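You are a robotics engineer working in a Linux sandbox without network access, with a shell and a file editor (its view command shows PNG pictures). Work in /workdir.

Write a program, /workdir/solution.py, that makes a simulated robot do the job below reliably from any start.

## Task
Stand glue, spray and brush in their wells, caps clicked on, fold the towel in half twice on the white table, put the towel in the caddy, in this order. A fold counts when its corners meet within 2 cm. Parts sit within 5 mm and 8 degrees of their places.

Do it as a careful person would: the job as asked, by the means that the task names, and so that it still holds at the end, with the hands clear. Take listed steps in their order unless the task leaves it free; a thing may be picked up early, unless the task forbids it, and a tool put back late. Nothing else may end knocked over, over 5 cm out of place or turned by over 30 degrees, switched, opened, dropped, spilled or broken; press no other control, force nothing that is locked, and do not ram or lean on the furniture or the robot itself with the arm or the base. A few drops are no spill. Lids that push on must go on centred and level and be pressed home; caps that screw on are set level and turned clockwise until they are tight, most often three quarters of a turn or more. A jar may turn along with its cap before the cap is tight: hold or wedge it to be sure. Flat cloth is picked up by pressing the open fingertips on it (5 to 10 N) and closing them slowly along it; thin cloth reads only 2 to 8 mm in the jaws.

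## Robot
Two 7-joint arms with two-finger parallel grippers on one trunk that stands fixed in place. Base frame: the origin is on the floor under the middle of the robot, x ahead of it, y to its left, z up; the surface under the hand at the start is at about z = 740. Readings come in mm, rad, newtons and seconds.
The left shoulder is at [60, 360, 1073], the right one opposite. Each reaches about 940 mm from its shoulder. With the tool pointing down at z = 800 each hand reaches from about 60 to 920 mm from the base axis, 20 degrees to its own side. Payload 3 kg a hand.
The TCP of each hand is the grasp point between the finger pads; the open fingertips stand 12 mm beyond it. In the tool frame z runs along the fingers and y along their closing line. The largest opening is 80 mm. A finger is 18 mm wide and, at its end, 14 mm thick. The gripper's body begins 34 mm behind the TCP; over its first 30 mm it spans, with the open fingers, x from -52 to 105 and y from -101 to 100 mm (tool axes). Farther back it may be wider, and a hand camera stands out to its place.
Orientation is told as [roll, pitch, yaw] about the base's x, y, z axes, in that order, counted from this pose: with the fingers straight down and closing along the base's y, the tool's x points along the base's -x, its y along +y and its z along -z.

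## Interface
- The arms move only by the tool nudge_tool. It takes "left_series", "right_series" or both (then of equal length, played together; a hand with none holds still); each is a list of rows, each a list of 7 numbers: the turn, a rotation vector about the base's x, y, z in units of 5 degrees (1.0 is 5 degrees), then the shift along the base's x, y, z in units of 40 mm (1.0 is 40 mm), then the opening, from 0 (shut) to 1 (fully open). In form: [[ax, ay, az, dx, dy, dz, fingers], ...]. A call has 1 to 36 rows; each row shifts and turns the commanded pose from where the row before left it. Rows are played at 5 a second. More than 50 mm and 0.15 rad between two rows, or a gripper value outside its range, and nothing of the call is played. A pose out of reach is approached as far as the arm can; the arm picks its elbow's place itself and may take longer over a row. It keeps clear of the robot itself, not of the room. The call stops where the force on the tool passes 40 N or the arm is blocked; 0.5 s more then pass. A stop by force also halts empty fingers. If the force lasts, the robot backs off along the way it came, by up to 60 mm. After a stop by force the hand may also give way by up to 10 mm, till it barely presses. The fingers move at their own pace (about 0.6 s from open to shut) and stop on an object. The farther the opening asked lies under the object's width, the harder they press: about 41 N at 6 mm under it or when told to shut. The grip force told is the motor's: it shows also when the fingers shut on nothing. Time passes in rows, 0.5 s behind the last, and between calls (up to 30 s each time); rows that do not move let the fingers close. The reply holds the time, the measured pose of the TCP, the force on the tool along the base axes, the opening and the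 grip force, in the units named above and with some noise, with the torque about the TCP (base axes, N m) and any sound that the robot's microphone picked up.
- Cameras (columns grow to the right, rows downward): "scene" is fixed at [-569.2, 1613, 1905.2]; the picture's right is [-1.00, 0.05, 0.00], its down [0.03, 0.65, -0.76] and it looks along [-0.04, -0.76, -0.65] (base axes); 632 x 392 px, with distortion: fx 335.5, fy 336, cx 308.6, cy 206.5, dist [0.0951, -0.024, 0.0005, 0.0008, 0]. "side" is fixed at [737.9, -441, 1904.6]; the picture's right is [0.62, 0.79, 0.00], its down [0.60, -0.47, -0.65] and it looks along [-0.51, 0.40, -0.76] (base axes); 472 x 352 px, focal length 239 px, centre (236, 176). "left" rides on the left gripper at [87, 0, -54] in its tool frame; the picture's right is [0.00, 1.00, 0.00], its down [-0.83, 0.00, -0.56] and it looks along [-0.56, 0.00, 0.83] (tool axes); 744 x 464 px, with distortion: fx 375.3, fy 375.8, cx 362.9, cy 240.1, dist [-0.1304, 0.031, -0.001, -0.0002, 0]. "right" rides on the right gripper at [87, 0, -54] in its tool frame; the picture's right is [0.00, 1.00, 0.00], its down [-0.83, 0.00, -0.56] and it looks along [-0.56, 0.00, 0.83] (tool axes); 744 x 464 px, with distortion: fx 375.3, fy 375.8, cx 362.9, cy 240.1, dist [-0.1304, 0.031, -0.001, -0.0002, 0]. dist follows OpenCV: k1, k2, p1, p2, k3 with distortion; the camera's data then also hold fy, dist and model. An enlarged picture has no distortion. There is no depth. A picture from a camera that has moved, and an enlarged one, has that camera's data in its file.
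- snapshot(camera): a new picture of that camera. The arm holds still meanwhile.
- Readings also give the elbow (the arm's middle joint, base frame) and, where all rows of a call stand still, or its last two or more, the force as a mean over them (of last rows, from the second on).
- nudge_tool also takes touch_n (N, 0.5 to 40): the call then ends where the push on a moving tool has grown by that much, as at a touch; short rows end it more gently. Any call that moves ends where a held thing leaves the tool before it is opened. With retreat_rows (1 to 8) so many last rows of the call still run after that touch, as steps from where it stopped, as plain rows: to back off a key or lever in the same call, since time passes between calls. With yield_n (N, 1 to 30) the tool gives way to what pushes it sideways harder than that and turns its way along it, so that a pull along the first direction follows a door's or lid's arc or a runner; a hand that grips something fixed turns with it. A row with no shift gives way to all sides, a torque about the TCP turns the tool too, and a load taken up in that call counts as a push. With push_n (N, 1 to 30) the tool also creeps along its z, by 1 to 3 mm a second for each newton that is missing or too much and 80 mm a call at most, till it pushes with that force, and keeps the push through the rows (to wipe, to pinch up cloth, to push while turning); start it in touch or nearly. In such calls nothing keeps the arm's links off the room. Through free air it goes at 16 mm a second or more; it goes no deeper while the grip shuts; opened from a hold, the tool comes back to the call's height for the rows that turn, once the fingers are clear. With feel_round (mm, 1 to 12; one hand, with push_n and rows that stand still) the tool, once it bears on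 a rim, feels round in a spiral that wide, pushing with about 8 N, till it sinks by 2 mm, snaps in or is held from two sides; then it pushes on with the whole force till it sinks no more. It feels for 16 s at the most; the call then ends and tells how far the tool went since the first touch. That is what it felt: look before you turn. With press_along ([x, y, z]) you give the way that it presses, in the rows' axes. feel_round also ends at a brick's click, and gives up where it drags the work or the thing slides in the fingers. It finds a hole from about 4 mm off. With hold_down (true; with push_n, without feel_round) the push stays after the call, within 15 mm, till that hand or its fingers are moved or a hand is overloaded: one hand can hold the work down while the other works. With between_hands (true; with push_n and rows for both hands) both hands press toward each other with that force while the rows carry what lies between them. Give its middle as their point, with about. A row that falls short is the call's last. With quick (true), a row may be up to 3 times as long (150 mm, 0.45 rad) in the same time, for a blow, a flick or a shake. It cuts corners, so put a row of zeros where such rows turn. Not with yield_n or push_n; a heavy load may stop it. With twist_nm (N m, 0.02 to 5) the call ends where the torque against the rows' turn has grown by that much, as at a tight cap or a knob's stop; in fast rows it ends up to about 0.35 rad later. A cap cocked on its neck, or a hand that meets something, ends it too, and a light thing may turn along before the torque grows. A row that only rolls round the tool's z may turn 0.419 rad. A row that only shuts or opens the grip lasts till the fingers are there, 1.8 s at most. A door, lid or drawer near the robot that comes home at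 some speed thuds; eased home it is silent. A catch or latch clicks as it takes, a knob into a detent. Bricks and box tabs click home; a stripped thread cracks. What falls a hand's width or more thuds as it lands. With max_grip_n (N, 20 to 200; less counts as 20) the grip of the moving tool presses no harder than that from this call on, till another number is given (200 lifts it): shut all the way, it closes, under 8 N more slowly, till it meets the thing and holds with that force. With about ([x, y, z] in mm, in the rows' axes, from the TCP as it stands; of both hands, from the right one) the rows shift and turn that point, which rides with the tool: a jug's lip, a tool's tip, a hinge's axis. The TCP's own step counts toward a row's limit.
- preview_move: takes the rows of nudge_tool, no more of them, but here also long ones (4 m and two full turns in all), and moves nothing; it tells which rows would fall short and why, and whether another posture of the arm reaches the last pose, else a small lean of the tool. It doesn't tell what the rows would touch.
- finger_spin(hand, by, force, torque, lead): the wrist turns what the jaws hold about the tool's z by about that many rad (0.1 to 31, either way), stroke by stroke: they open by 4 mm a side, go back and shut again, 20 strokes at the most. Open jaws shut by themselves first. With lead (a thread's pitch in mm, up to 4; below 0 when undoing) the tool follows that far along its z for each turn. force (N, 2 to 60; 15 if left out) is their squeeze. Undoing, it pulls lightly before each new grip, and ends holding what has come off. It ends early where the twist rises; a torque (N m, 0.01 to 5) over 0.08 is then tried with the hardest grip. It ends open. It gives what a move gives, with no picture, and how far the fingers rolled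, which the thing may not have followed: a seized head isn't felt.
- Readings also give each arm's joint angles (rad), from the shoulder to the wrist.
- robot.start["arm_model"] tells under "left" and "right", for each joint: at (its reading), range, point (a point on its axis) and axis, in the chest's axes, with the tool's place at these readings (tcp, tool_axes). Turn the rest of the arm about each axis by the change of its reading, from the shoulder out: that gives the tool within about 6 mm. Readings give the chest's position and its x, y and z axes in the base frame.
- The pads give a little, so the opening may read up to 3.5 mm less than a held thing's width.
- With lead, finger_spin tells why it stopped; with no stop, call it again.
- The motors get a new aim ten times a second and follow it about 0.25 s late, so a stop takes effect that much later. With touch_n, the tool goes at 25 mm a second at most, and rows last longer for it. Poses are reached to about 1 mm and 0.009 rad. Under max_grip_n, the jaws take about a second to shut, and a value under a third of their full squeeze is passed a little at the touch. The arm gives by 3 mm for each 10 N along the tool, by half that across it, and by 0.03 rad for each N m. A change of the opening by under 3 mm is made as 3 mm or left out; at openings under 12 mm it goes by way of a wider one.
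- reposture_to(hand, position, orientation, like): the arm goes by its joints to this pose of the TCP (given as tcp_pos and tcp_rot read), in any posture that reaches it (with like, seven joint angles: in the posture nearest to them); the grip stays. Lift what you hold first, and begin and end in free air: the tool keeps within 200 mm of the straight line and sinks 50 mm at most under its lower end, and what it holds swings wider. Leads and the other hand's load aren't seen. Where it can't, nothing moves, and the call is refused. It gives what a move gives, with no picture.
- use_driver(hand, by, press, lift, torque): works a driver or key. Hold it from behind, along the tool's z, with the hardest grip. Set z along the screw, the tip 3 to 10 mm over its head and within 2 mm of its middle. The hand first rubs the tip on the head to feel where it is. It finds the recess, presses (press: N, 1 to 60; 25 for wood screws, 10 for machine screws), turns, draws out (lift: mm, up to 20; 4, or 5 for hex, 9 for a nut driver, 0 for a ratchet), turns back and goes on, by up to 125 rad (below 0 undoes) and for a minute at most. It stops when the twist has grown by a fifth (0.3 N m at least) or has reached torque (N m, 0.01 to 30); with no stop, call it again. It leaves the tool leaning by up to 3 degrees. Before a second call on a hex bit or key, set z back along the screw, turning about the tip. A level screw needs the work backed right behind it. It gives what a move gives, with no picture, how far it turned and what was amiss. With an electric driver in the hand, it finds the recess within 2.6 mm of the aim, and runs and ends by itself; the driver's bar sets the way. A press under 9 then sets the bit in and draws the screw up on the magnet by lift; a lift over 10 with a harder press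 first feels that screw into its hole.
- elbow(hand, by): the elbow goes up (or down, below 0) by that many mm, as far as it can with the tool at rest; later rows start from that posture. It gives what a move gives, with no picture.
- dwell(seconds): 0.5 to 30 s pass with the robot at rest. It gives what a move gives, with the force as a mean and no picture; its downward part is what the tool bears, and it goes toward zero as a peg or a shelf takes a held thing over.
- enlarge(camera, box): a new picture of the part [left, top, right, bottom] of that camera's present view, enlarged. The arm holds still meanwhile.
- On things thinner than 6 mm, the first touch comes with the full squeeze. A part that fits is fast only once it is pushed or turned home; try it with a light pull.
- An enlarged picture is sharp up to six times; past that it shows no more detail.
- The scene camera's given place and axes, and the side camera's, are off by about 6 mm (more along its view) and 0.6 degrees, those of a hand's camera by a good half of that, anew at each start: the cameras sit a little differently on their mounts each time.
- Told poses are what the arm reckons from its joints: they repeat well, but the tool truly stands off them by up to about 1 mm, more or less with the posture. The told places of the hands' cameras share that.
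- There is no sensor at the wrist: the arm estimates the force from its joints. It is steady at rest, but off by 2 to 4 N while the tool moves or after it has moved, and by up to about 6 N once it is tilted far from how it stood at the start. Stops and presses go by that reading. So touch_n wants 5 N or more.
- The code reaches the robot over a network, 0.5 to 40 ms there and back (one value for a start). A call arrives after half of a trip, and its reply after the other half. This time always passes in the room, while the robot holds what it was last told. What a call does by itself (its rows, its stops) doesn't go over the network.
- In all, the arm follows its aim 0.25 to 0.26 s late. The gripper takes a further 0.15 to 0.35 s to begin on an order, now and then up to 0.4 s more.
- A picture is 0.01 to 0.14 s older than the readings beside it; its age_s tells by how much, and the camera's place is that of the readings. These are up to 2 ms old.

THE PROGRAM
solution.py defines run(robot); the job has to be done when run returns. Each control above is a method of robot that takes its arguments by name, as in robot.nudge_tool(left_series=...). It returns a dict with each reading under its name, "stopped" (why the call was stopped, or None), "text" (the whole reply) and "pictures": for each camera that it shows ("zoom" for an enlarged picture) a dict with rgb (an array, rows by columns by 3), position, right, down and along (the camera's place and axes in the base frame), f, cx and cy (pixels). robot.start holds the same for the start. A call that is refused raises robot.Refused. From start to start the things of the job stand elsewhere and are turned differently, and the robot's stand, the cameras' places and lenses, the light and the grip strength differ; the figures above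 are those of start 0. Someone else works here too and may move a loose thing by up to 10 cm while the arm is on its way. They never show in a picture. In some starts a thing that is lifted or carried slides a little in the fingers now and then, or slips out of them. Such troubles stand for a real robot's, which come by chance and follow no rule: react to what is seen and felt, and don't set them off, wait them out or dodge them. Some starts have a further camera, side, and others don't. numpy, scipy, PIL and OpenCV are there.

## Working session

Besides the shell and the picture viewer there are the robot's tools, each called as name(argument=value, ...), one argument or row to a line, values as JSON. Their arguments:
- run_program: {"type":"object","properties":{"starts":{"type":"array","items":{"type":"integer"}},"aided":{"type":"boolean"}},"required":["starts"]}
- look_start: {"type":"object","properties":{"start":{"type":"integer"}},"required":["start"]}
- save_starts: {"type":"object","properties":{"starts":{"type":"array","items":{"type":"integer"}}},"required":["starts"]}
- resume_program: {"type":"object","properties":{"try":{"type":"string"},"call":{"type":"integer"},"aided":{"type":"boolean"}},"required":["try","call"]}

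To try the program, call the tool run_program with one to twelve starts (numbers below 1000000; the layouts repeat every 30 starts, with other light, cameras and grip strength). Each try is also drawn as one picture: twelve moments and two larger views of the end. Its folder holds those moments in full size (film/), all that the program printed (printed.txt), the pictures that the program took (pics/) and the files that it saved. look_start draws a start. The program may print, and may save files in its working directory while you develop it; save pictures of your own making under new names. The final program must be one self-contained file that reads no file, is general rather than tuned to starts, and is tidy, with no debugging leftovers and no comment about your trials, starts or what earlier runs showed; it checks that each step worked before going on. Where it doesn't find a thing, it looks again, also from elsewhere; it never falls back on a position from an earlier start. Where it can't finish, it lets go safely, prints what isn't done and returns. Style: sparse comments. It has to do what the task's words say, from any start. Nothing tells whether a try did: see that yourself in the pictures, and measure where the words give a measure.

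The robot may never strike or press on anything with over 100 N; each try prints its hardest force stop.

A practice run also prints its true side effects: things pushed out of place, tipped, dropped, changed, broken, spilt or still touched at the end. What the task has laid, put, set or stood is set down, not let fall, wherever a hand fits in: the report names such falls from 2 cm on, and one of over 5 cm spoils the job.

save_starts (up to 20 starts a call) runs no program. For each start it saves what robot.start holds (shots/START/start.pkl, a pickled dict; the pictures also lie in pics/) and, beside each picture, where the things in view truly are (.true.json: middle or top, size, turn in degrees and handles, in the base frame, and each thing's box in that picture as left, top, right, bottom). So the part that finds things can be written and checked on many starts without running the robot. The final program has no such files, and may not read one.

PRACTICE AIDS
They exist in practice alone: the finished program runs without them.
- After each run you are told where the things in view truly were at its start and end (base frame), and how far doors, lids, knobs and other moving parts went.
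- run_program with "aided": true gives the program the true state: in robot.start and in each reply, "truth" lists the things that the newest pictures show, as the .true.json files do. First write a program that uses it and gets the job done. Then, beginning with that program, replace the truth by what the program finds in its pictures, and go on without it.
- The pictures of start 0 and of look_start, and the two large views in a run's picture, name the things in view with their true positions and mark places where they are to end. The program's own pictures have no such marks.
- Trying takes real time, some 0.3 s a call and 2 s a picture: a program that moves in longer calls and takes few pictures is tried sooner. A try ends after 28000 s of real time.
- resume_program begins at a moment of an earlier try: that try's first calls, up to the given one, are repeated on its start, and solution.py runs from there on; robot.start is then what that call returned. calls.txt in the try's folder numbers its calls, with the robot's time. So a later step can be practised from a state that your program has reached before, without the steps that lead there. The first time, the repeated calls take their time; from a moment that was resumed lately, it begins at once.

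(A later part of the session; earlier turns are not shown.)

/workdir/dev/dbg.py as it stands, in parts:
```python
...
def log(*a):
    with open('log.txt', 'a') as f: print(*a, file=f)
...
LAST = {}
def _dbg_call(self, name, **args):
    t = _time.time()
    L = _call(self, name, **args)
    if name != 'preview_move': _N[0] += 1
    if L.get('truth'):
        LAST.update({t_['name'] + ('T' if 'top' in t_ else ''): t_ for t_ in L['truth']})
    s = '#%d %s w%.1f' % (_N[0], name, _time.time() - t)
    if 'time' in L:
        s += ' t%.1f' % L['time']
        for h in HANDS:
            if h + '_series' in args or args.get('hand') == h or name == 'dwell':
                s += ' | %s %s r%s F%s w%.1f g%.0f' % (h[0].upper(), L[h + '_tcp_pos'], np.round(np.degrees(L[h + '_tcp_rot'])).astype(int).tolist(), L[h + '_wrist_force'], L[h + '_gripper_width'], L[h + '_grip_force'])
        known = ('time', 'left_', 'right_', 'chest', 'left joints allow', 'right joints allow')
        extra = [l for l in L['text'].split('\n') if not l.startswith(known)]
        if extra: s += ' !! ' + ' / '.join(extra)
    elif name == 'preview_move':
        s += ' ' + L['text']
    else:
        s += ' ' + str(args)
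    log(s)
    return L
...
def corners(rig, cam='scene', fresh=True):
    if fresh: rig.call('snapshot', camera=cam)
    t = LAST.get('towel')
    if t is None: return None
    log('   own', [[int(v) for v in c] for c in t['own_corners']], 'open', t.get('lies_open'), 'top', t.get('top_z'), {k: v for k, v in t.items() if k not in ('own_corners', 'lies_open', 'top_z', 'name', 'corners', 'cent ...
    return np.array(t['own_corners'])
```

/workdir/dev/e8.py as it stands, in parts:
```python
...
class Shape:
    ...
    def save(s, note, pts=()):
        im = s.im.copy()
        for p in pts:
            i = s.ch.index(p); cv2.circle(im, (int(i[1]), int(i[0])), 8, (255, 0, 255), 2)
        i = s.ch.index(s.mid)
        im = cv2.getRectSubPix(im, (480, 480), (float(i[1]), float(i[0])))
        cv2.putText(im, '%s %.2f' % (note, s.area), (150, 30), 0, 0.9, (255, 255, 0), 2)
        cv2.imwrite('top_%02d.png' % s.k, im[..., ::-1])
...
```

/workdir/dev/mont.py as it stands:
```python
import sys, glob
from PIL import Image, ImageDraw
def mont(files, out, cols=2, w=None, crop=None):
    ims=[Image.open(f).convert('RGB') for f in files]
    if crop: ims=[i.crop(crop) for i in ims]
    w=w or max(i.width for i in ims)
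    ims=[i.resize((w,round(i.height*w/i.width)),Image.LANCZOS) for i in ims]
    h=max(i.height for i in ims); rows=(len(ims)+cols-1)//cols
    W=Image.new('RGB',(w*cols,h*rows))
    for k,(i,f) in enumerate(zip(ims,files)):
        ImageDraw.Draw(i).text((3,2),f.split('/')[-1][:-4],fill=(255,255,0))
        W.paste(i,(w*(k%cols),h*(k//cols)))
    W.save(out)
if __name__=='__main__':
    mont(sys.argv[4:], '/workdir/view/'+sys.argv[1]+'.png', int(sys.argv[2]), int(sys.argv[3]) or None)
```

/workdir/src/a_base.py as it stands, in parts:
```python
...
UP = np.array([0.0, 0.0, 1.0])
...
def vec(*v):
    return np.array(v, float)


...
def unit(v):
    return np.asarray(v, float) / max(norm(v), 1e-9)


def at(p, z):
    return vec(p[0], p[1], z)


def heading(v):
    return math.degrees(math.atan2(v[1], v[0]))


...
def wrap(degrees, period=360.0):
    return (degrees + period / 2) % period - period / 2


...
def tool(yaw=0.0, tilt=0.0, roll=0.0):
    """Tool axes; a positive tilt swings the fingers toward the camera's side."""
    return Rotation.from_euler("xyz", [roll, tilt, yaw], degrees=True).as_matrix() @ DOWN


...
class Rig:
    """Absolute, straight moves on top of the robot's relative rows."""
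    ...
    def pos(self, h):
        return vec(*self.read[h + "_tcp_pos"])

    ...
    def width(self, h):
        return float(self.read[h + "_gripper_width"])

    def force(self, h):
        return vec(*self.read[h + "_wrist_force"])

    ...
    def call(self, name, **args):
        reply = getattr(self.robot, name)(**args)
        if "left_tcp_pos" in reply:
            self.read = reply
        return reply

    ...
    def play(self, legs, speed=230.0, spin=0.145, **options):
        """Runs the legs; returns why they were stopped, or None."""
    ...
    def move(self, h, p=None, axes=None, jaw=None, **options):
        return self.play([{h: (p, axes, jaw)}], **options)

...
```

View /workdir/view/a.png

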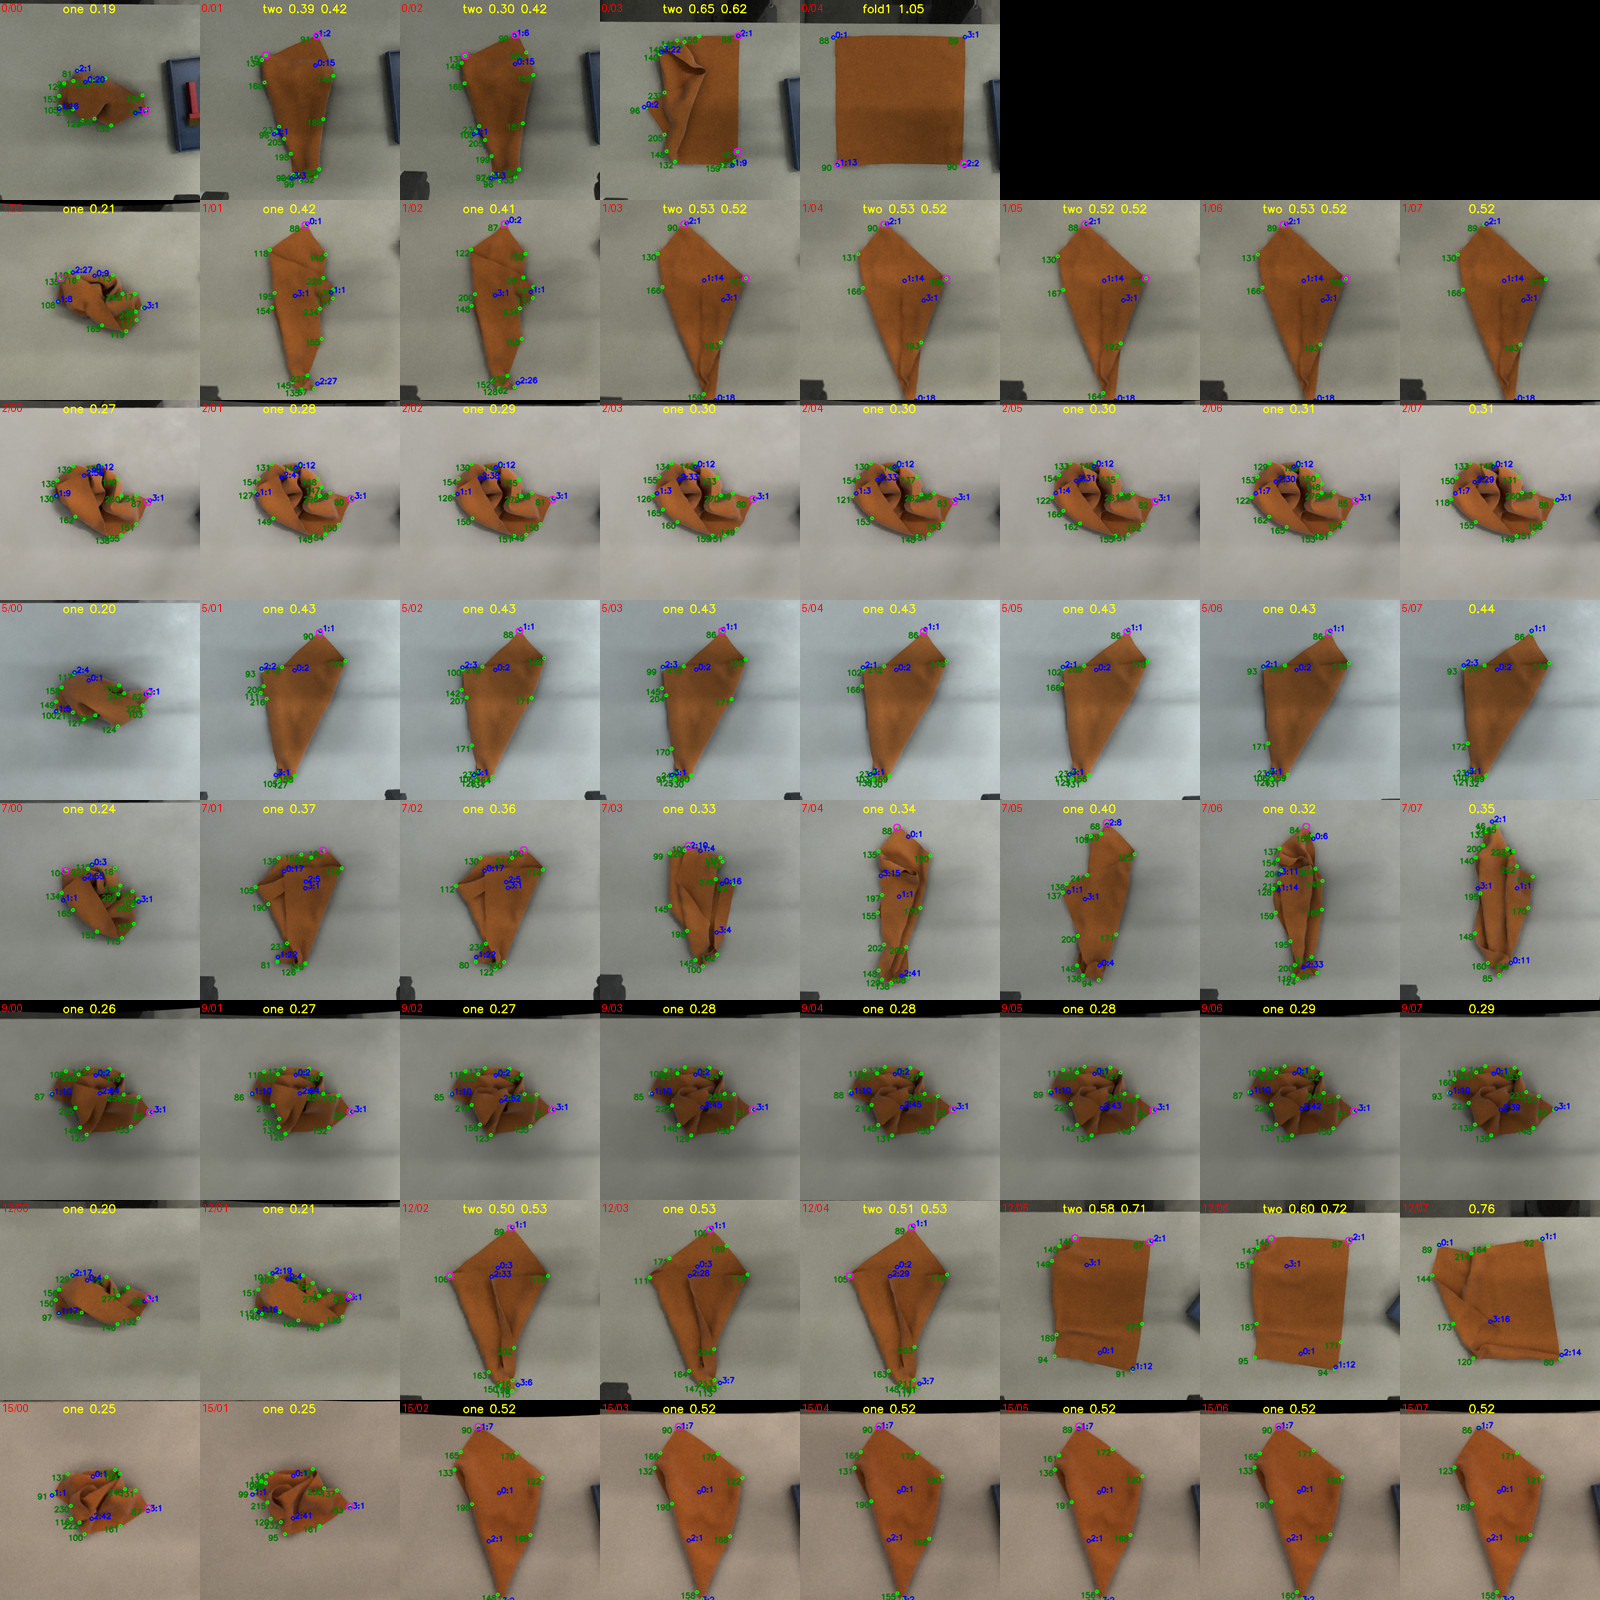

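```bash
cd /workdir; grep -B4 -A7 FLAT runs/011_start0/log.txt | cut -c1-200 | sed 's/!! stops so far: 1, the hardest at 44 N//'; tail -9 runs/011_start0/calls.txt; grep -A5 -m1 "snapshot.*right" runs/011_start9/log.txt | cut -c1-150; grep -B5 -m1 MISS runs/011_start9/log.txt | cut -c1-150
python3 - <<'E'
s=open('/workdir/dev/dbg.py').read()
s=s.replace("known = ('time',","known = ('stops so far', 'time',")
open('/workdir/dev/dbg.py','w').write(s)
E
```

```text
#40 nudge_tool w2.1 t88.3 | L [573.8, -57.8, 856.3] r[0, 0, -90] F[0.0, -1.0, -0.3] w29.4 g0 | R [575.5, -309.7, 856.2] r[0, 0, 90] F[2.9, 0.5, -1.1] w29.7 g0 
#41 nudge_tool w2.4 t91.2 | L [418.6, 171.9, 996.8] r[1, -10, -90] F[0.6, -2.2, -0.4] w29.4 g0 | R [492.0, -184.8, 1170.9] r[0, 25, 0] F[2.5, 0.3, 1.4] w80.1 g0 
#42 snapshot w1.2 {'camera': 'right'}
   own [[279, -367, 741], [585, -357, 753], [587, -52, 742], [278, -51, 741]] 0.99 753.0
FLAT after 4
#43 nudge_tool w5.1 t95.8 | L [567.1, -65.9, 754.2] r[0, 0, -90] F[-0.1, -1.6, -0.9] w29.4 g0 | R [571.0, -341.2, 754.8] r[0, 0, 90] F[2.3, 0.7, -0.7] w29.4 g0 
#44 nudge_tool w2.3 t97.0 | L [567.6, -67.0, 753.5] r[0, 0, -90] F[-1.4, 0.3, 8.4] w29.7 g0 | R [571.3, -341.1, 753.8] r[0, 0, 90] F[0.0, -0.7, 8.3] w29.7 g0 
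#45 nudge_tool w4.5 t98.3 | L [567.6, -67.0, 753.7] r[0, 0, -90] F[-1.1, -0.2, 7.0] w1.4 g40 | R [571.9, -340.9, 753.8] r[0, 0, 90] F[-0.6, 0.6, 8.1] w0.0 g32 
#46 nudge_tool w2.2 t99.1 | L [567.4, -65.8, 773.3] r[0, 0, -90] F[1.2, -1.6, -2.2] w1.4 g41 | R [571.0, -341.3, 776.2] r[0, 0, 91] F[2.5, 0.0, 0.0] w0.0 g32 
#47 nudge_tool w3.0 t100.2 | L [567.5, -65.6, 774.5] r[0, 0, -90] F[0.9, -1.5, -0.8] w30.5 g0 | R [570.9, -341.1, 776.3] r[0, 0, 91] F[2.2, -0.5, 0.8] w30.0 g0 
#48 nudge_tool w1.3 t101.1 | L [567.7, -65.6, 854.8] r[0, 0, -90] F[0.2, -0.8, -0.9] w30.5 g0 | R [570.6, -341.4, 856.6] r[0, 0, 91] F[2.5, -0.5, -1.4] w30.0 g0 
40 88.3 s nudge_tool
41 91.2 s nudge_tool
42 91.3 s snapshot
43 95.8 s nudge_tool
44 97.0 s nudge_tool
45 98.3 s nudge_tool
46 99.1 s nudge_tool
47 100.2 s nudge_tool
48 101.1 s nudge_tool
#4 snapshot w1.0 {'camera': 'right'}
   own [[383, -165, 742], [428, -270, 750], [426, -155, 794], [471, -30, 741]] 0.25 799.0
#5 nudge_tool w5.3 t6.9 | R [468.8, -51.0, 758.4] r[0, 0, 80] F[0.9, -2.9, 4.1] w30.4 g0
#6 nudge_tool w3.8 t8.0 | R [468.6, -51.1, 755.7] r[0, 0, 80] F[2.3, -3.3, 3.3] w30.4 g0
#7 nudge_tool w2.5 t9.1 | R [468.6, -51.0, 754.7] r[0, 0, 80] F[1.9, -3.8, 2.8] w0.0 g25
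#8 nudge_tool w1.4 t9.8 | R [468.8, -51.5, 780.4] r[0, 0, 80] F[0.8, -3.5, -0.2] w0.0 g26
#6 nudge_tool w3.8 t8.0 | R [468.6, -51.1, 755.7] r[0, 0, 80] F[2.3, -3.3, 3.3] w30.4 g0
#7 nudge_tool w2.5 t9.1 | R [468.6, -51.0, 754.7] r[0, 0, 80] F[1.9, -3.8, 2.8] w0.0 g25
#8 nudge_tool w1.4 t9.8 | R [468.8, -51.5, 780.4] r[0, 0, 80] F[0.8, -3.5, -0.2] w0.0 g26
#9 nudge_tool w0.9 t10.9 | R [468.7, -51.2, 779.9] r[0, 0, 80] F[1.0, -3.2, 0.3] w29.9 g0
#10 nudge_tool w0.7 t11.8 | R [468.5, -51.3, 859.3] r[0, 0, 80] F[0.9, -1.1, 2.1] w29.9 g0
MISS1
```

```bash
cd /workdir; cat > dev/e9.py <<'E'
def test(g, h, k, mode, inset, jaw, steps, push, along=14, tilt=0):
    c = corners(g, h)
    o = c[k]; e1 = unit((c[(k + 1) % 4] - o) * [1, 1, 0]); e2 = unit((c[k - 1] - o) * [1, 1, 0]); d = unit(e1 + e2)
    if abs(e1[0]) < abs(e2[0]): e1, e2 = e2, e1
    if mode == 'A': p, cl = o + inset * d, np.cross(d, UP)
    if mode == 'B': p, cl = o + inset * e1 + along * e2, e1
    if mode == 'C': p, cl = o + inset * d, d
    yaw = heading(cl) - 90; mid = -60 if h == 'left' else 60
    R = tool(mid + wrap(yaw - mid, 180), tilt)
    dz = 9 * math.sin(math.radians(abs(tilt))) - 12 * (1 - math.cos(math.radians(tilt)))
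    g.play([{h: (at(p, 790), R, jaw)}, {h: (at(p, 762),)}, {h: (at(p, 753.7 + dz - push * 0.3),), 'speed': 30}])
    z, F = g.pos(h)[2], g.force(h)[2]
    t = g.read['time']
    g.play([{h: (None, None, 0), 'rows': steps, 'slow': True}])
    t = g.read['time'] - t
    w0, gf = g.width(h), g.read[h + '_grip_force']
    g.play([{h: (at(p, 800) - 10 * d,)}])
    w = g.width(h)
    pic = g.call('snapshot', camera=h)['pictures'][h]['rgb']
    c2 = np.array(LAST['towel']['own_corners'])[k] - g.pos(h)
    log('RES', h, mode, 'inset', inset, 'jaw', jaw, 'steps', steps, 'push', push, 'tilt', tilt, '| z', z, 'F', F, 't %.1f' % t, 'w', w0, gf, '->', w, 'corner', np.round(c2 @ R).tolist())
    g.play([{h: (at(p, 758),)}, {h: (None, None, 30)}, {h: (at(p, 800),)}])
def run(robot):
    g = Rig(robot)
    g.play([{'right': (vec(585, -357, 850), tool(90)), 'left': (vec(400, 170, 1000),)}])
    for v in [('B', 12, 30, 1, 8), ('B', 12, 30, 3, 8), ('B', 12, 30, 6, 8), ('B', 20, 40, 1, 8), ('B', 20, 40, 4, 8), ('B', 5, 40, 4, 8), ('B', 12, 40, 4, 15),
              ('A', 16, 30, 3, 8), ('A', 25, 30, 3, 8), ('A', 25, 30, 1, 8), ('A', 30, 44, 4, 8), ('C', 15, 40, 4, 8), ('C', 25, 40, 4, 8), ('B', 15, 40, 4, 8, 14, -20)]:
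        test(g, 'right', 1, *v)
E
cat src/a_base.py src/b_view.py dev/dbg.py dev/e9.py > solution.py
```

```text
(no output)
```

resume_program(
  try="runs/011_start0",
  call=42,
  aided=true,
)

```text
start 0: the program ran to its end; ended at 249 s after 85 calls; force stops 1, the hardest at 44 N; side effects: none; picture: runs/012_start0/film.png
truly, at the start (base frame, mm): glue stick middle [535.0, 191.0, 786.0], turned 7.0 degrees; bed spray middle [413.0, 177.0, 792.0], turned 7.0 degrees; nozzle brush middle [487.0, 67.0, 752.0], turned 97.0 degrees; glue cap middle [421.0, 117.0, 757.0], turned 7.0 degrees; spray cap middle [542.0, 132.0, 760.0], turned 7.0 degrees; towel middle [480.0, -156.0, 765.0], its own corners [[434.0, -187.0, 760.0], [498.0, -250.0, 758.0], [407.0, -207.0, 741.0], [508.0, -67.0, 741.0]], 18% lying open; white table top [646.0, -183.0, 740.0], turned -90.0 degrees; caddy top [480.0, 129.0, 744.0], turned 7.0 degrees; caddy middle [476.0, 159.0, 756.0], turned 7.0 degrees; box leaflet middle [935.0, 157.0, 873.0], turned -90.0 degrees; fan carrier middle [636.0, 639.0, 764.0], turned 0.0 degrees
truly, at the end (base frame, mm): glue stick middle [535.0, 191.0, 786.0], turned 7.0 degrees; bed spray middle [413.0, 177.0, 792.0], turned 7.0 degrees; nozzle brush middle [487.0, 67.0, 752.0], turned 97.0 degrees; glue cap middle [421.0, 117.0, 757.0], turned 7.0 degrees; spray cap middle [542.0, 132.0, 760.0], turned 7.0 degrees; towel middle [652.0, -331.0, 744.0], its own corners [[570.0, -526.0, 741.0], [808.0, -370.0, 744.0], [764.0, -163.0, 741.0], [457.0, -230.0, 741.0]], 87% lying open; white table top [646.0, -183.0, 740.0], turned -90.0 degrees; caddy top [480.0, 129.0, 744.0], turned 7.0 degrees; winder leaflet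 middle [948.0, -292.0, 873.0], turned -89.0 degrees; caddy middle [476.0, 159.0, 756.0], turned 7.0 degrees; teal t-shirt middle [750.0, -652.0, 775.0], its own corners (two of the hem, then the upper outer ends) [[774.0, -712.0, 741.0], [727.0, -662.0, 741.0], [760.0, -545.0, 741.0], [789.0, -628.0, 741.0]], the middle of its top edge [772.0, -636.0, 816.0], 17% lying open; folded teal t-shirt middle [469.0, -637.0, 750.0], turned -91.0 degrees; folded teal t-shirt middle [461.0, -641.0, 771.0], turned -89.0 degrees
```

```bash
cd /workdir; d=$(ls -d runs/* | tail -1); grep -E "RES|!!" $d/log.txt | cut -c1-200; grep own $d/log.txt | cut -c1-90 | sed -n '1p;5p;10p;14p'; cd $d/pics; python3 - <<'E'
import sys,glob; sys.path.insert(0,'/workdir/dev')
from mont import mont
f=[x for x in sorted(glob.glob('*_right.png'))][-28:][1::2]
mont(f,'/workdir/view/a.png',7,230,(200,120,540,464))
E
```

```text
RES right B inset 12 jaw 30 steps 1 push 8 tilt 0 | z 753.7 F 2.5 t 5.6 w 2.2 8.0 -> 2.0 corner [5.0, -16.0, 32.0]
RES right B inset 12 jaw 30 steps 3 push 8 tilt 0 | z 753.1 F 5.5 t 6.8 w 2.0 40.8 -> 2.0 corner [5.0, -1.0, -7.0]
RES right B inset 12 jaw 30 steps 6 push 8 tilt 0 | z 753.3 F 5.1 t 7.2 w 3.1 4.3 -> 2.0 corner [5.0, -1.0, -8.0]
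RES right B inset 20 jaw 40 steps 1 push 8 tilt 0 | z 753.2 F 7.0 t 5.5 w 3.9 11.1 -> 3.9 corner [10.0, -1.0, -8.0]
RES right B inset 20 jaw 40 steps 4 push 8 tilt 0 | z 753.6 F 3.4 t 7.0 w 3.4 13.1 -> 3.4 corner [13.0, -2.0, 12.0]
RES right B inset 5 jaw 40 steps 4 push 8 tilt 0 | z 753.2 F 2.4 t 11.5 w 7.6 25.5 -> 3.4 corner [11.0, -2.0, 6.0]
RES right B inset 12 jaw 40 steps 4 push 15 tilt 0 | z 753.0 F 8.0 t 11.4 w 3.4 11.3 -> 3.4 corner [17.0, -2.0, 12.0]
RES right A inset 16 jaw 30 steps 3 push 8 tilt 0 | z 754.0 F 3.8 t 6.7 w 2.2 21.7 -> 2.2 corner [10.0, -14.0, 35.0]
RES right A inset 25 jaw 30 steps 3 push 8 tilt 0 | z 754.1 F 4.5 t 6.9 w 2.8 41.2 -> 2.8 corner [21.0, -14.0, 19.0]
RES right A inset 25 jaw 30 steps 1 push 8 tilt 0 | z 753.2 F 5.5 t 1.1 w 2.5 41.0 -> 2.5 corner [-22.0, 15.0, 17.0]
RES right A inset 30 jaw 44 steps 4 push 8 tilt 0 | z 752.6 F 3.5 t 2.7 w 3.1 41.4 -> 3.1 corner [-21.0, 13.0, 2.0]
RES right C inset 15 jaw 40 steps 4 push 8 tilt 0 | z 753.0 F 2.6 t 2.3 w 0.0 29.8 -> 0.0 corner [15.0, -26.0, 53.0]
RES right C inset 25 jaw 40 steps 4 push 8 tilt 0 | z 755.8 F 8.6 t 7.7 w 1.4 41.2 -> 1.4 corner [11.0, -40.0, 19.0]
RES right B inset 15 jaw 40 steps 4 push 8 tilt -20 | z 756.3 F 5.0 t 2.2 w 3.1 33.4 -> 3.1 corner [15.0, -2.0, 6.0]
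   own [[279, -367, 741], [585, -357, 753], [587, -52, 742], [278, -51, 741]] open 0.99 to
   own [[348, -437, 741], [647, -407, 751], [649, -111, 741], [335, -121, 741]] open 0.99 
   own [[492, -510, 741], [754, -378, 747], [722, -168, 741], [409, -204, 741]] open 0.87 
   own [[547, -524, 741], [794, -377, 741], [768, -176, 741], [456, -221, 741]] open 0.86 
```

View /workdir/view/a.png

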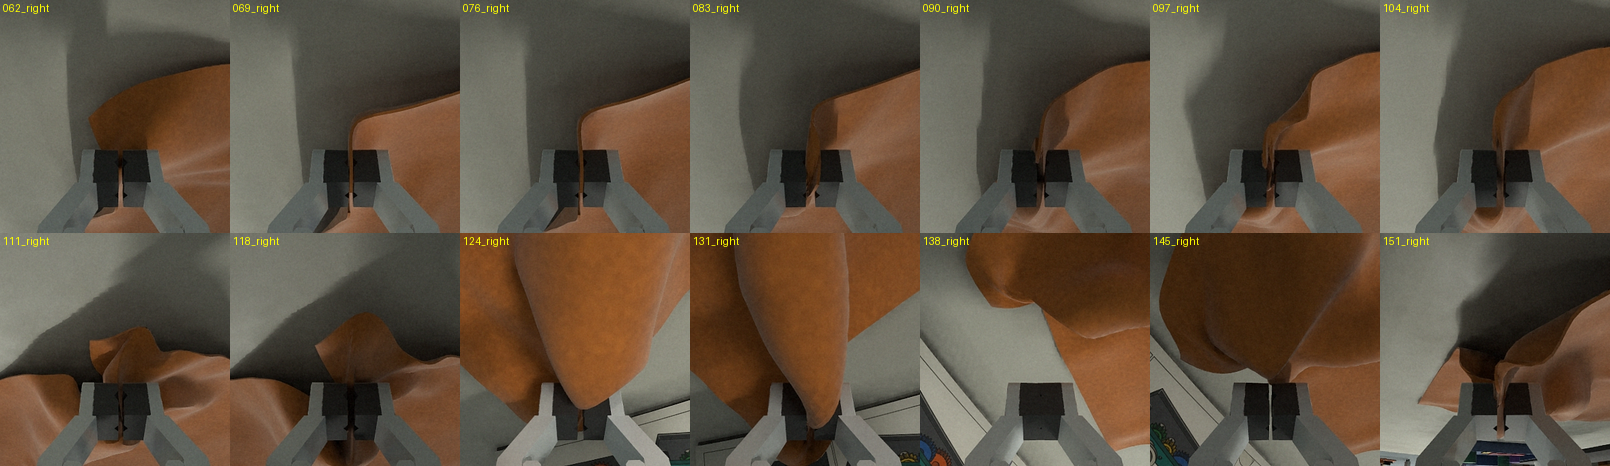

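```bash
cd /workdir; cat > dev/e10.py <<'E'
def run(robot):
    g = Rig(robot)
    g.play([{'right': (vec(520, -200, 1000), tool(0), 30), 'left': (vec(520, 190, 1130), tool(-90, -56))}])
    for yaw in (0, 90):
        g.move('right', None, tool(yaw))
        g.call('enlarge', camera='left', box=[190, 100, 554, 330])
    log(g.call('preview_move', left_series=[[0,0,0,0,-1,-0.3,1]]*10, right_series=[[0]*6+[1]]*10))
E
cat src/a_base.py src/b_view.py dev/dbg.py dev/e10.py > solution.py; grep -A3 -E "^#(5|11|17) " runs/012_start0/log.txt | grep nudge | cut -c1-130
```

```text
#5 nudge_tool w2.9 t102.3 | R [578.9, -349.5, 800.2] r[0, 0, 92] F[1.2, 0.2, 0.8] w2.0 g7
#7 nudge_tool w3.5 t104.3 | R [572.3, -341.6, 800.2] r[0, 0, 92] F[3.3, 0.2, -1.6] w30.0 g0
#11 nudge_tool w2.2 t113.4 | R [590.0, -367.4, 800.6] r[0, 0, 90] F[1.7, -0.4, -0.3] w2.0 g41
#13 nudge_tool w3.3 t115.2 | R [583.5, -359.8, 800.4] r[0, 0, 91] F[1.6, 1.5, -0.6] w30.0 g0
#17 nudge_tool w2.7 t125.2 | R [608.5, -380.9, 800.0] r[0, 0, 92] F[1.3, 0.5, -0.5] w2.0 g41
#19 nudge_tool w2.6 t126.8 | R [601.9, -374.2, 800.8] r[0, 0, 92] F[0.8, 0.2, 0.1] w30.0 g0
```

run_program(
  starts=[0],
  aided=true,
)

```text
start 0: the program ran to its end; ended at 7 s after 6 calls; force stops 0; side effects: none; picture: runs/013_start0/film.png
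truly, at the start (base frame, mm): glue stick middle [535.0, 191.0, 786.0], turned 7.0 degrees; bed spray middle [413.0, 177.0, 792.0], turned 7.0 degrees; nozzle brush middle [487.0, 67.0, 752.0], turned 97.0 degrees; glue cap middle [421.0, 117.0, 757.0], turned 7.0 degrees; spray cap middle [542.0, 132.0, 760.0], turned 7.0 degrees; towel middle [480.0, -156.0, 765.0], its own corners [[434.0, -187.0, 760.0], [498.0, -250.0, 758.0], [407.0, -207.0, 741.0], [508.0, -67.0, 741.0]], 18% lying open; white table top [646.0, -183.0, 740.0], turned -90.0 degrees; caddy top [480.0, 129.0, 744.0], turned 7.0 degrees; caddy middle [476.0, 159.0, 756.0], turned 7.0 degrees; box leaflet middle [935.0, 157.0, 873.0], turned -90.0 degrees; fan carrier middle [636.0, 639.0, 764.0], turned 0.0 degrees
truly, at the end (base frame, mm): glue stick middle [535.0, 191.0, 786.0], turned 7.0 degrees; bed spray middle [413.0, 177.0, 792.0], turned 7.0 degrees; nozzle brush middle [487.0, 67.0, 752.0], turned 97.0 degrees; glue cap middle [421.0, 117.0, 757.0], turned 7.0 degrees; spray cap middle [542.0, 132.0, 760.0], turned 7.0 degrees; towel middle [480.0, -156.0, 765.0], its own corners [[434.0, -187.0, 760.0], [498.0, -250.0, 758.0], [407.0, -207.0, 741.0], [508.0, -67.0, 741.0]], 18% lying open; white table top [646.0, -183.0, 740.0], turned -90.0 degrees; caddy top [480.0, 129.0, 744.0], turned 7.0 degrees; caddy middle [476.0, 159.0, 756.0], turned 7.0 degrees
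```

```bash
cd /workdir; d=$(ls -d runs/* | tail -1); tail -2 $d/log.txt; cat $d/pics/*zoom.json; python3 - <<E
from PIL import Image
import glob
f=sorted(glob.glob('$d/pics/*zoom.png'))
W=Image.new('RGB',(1488,470))
for i,x in enumerate(f): W.paste(Image.open(x),(744*i,0))
W.save('view/a.png')
E
```

```text
#5 preview_move w0.4 every row is in reach
{'stopped': None, 'text': 'every row is in reach', 'every row is in reach': '', 'truth': [{'name': 'glue stick', 'centre': [535.0, 191.0, 786.0], 'size': [26.0, 26.0, 84.0], 'yaw': 7.0, 'tilt': 0, 'foot_top_z': [744.0, 828.0]}, {'name': 'bed spray', 'centre': [413.0, 177.0, 792.0], 'size': [33.0, 33.0, 96.0], 'yaw': 7.0, 'tilt': 0, 'foot_top_z': [744.0, 840.0]}, {'name': 'nozzle brush', 'centre': [487.0, 67.0, 752.0], 'size': [30.0, 16.0, 103.0], 'yaw': 97.0, 'tilt': 90, 'foot_top_z': [744.0, 760.0]}, {'name': 'glue cap', 'centre': [421.0, 117.0, 757.0], 'size': [26.0, 26.0, 27.0], 'yaw': 7.0, 'tilt': 0, 'foot_top_z': [744.0, 771.0]}, {'name': 'spray cap', 'centre': [542.0, 132.0, 760.0], 'size': [33.0, 33.0, 32.0], 'yaw': 7.0, 'tilt': 0, 'foot_top_z': [744.0, 776.0]}, {'name': 'towel', 'centre': [480.0, -156.0, 765.0], 'corners': [[407.0, -207.0, 741.0], [498.0, -250.0, 758.0], [510.0, -47.0, 748.0], [465.0, -49.0, 741.0]], 'top_z': 810.0, 'own_corners': [[434.0, -187.0, 760.0], [498.0, -250.0, 758.0], [407.0, -207.0, 741.0], [508.0, -67.0, 741.0]], 'lies_open': 0.18}, {'name': 'white table', 'top': [646.0, -183.0, 740.0], 'size': [1213.0, 790.0], 'yaw': -90.0}, {'name': 'caddy', 'top': [480.0, 129.0, 744.0], 'size': [208.0, 208.0], 'yaw': 7.0}, {'name': 'caddy', 'centre': [476.0, 159.0, 756.0], 'size': [220.0, 280.0, 32.0], 'yaw': 7.0, 'tilt': 0, 'foot_top_z': [740.0, 772.0]}], 'pictures': {}}
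{"position": [520.0, 283.2, 1088.1], "right": [1.0, 0.0009, -0.001], "down": [0.001, 0.0071, 1.0], "along": [0.001, -1.0, 0.0071], "f": 719.0, "cx": 352.3, "cy": 281.9, "age_s": 0.131}{"position": [520.0, 283.3, 1088.2], "right": [1.0, 0.0009, -0.0009], "down": [0.0009, 0.0071, 1.0], "along": [0.001, -1.0, 0.0071], "f": 719.0, "cx": 352.3, "cy": 281.9, "age_s": 0.127}
```

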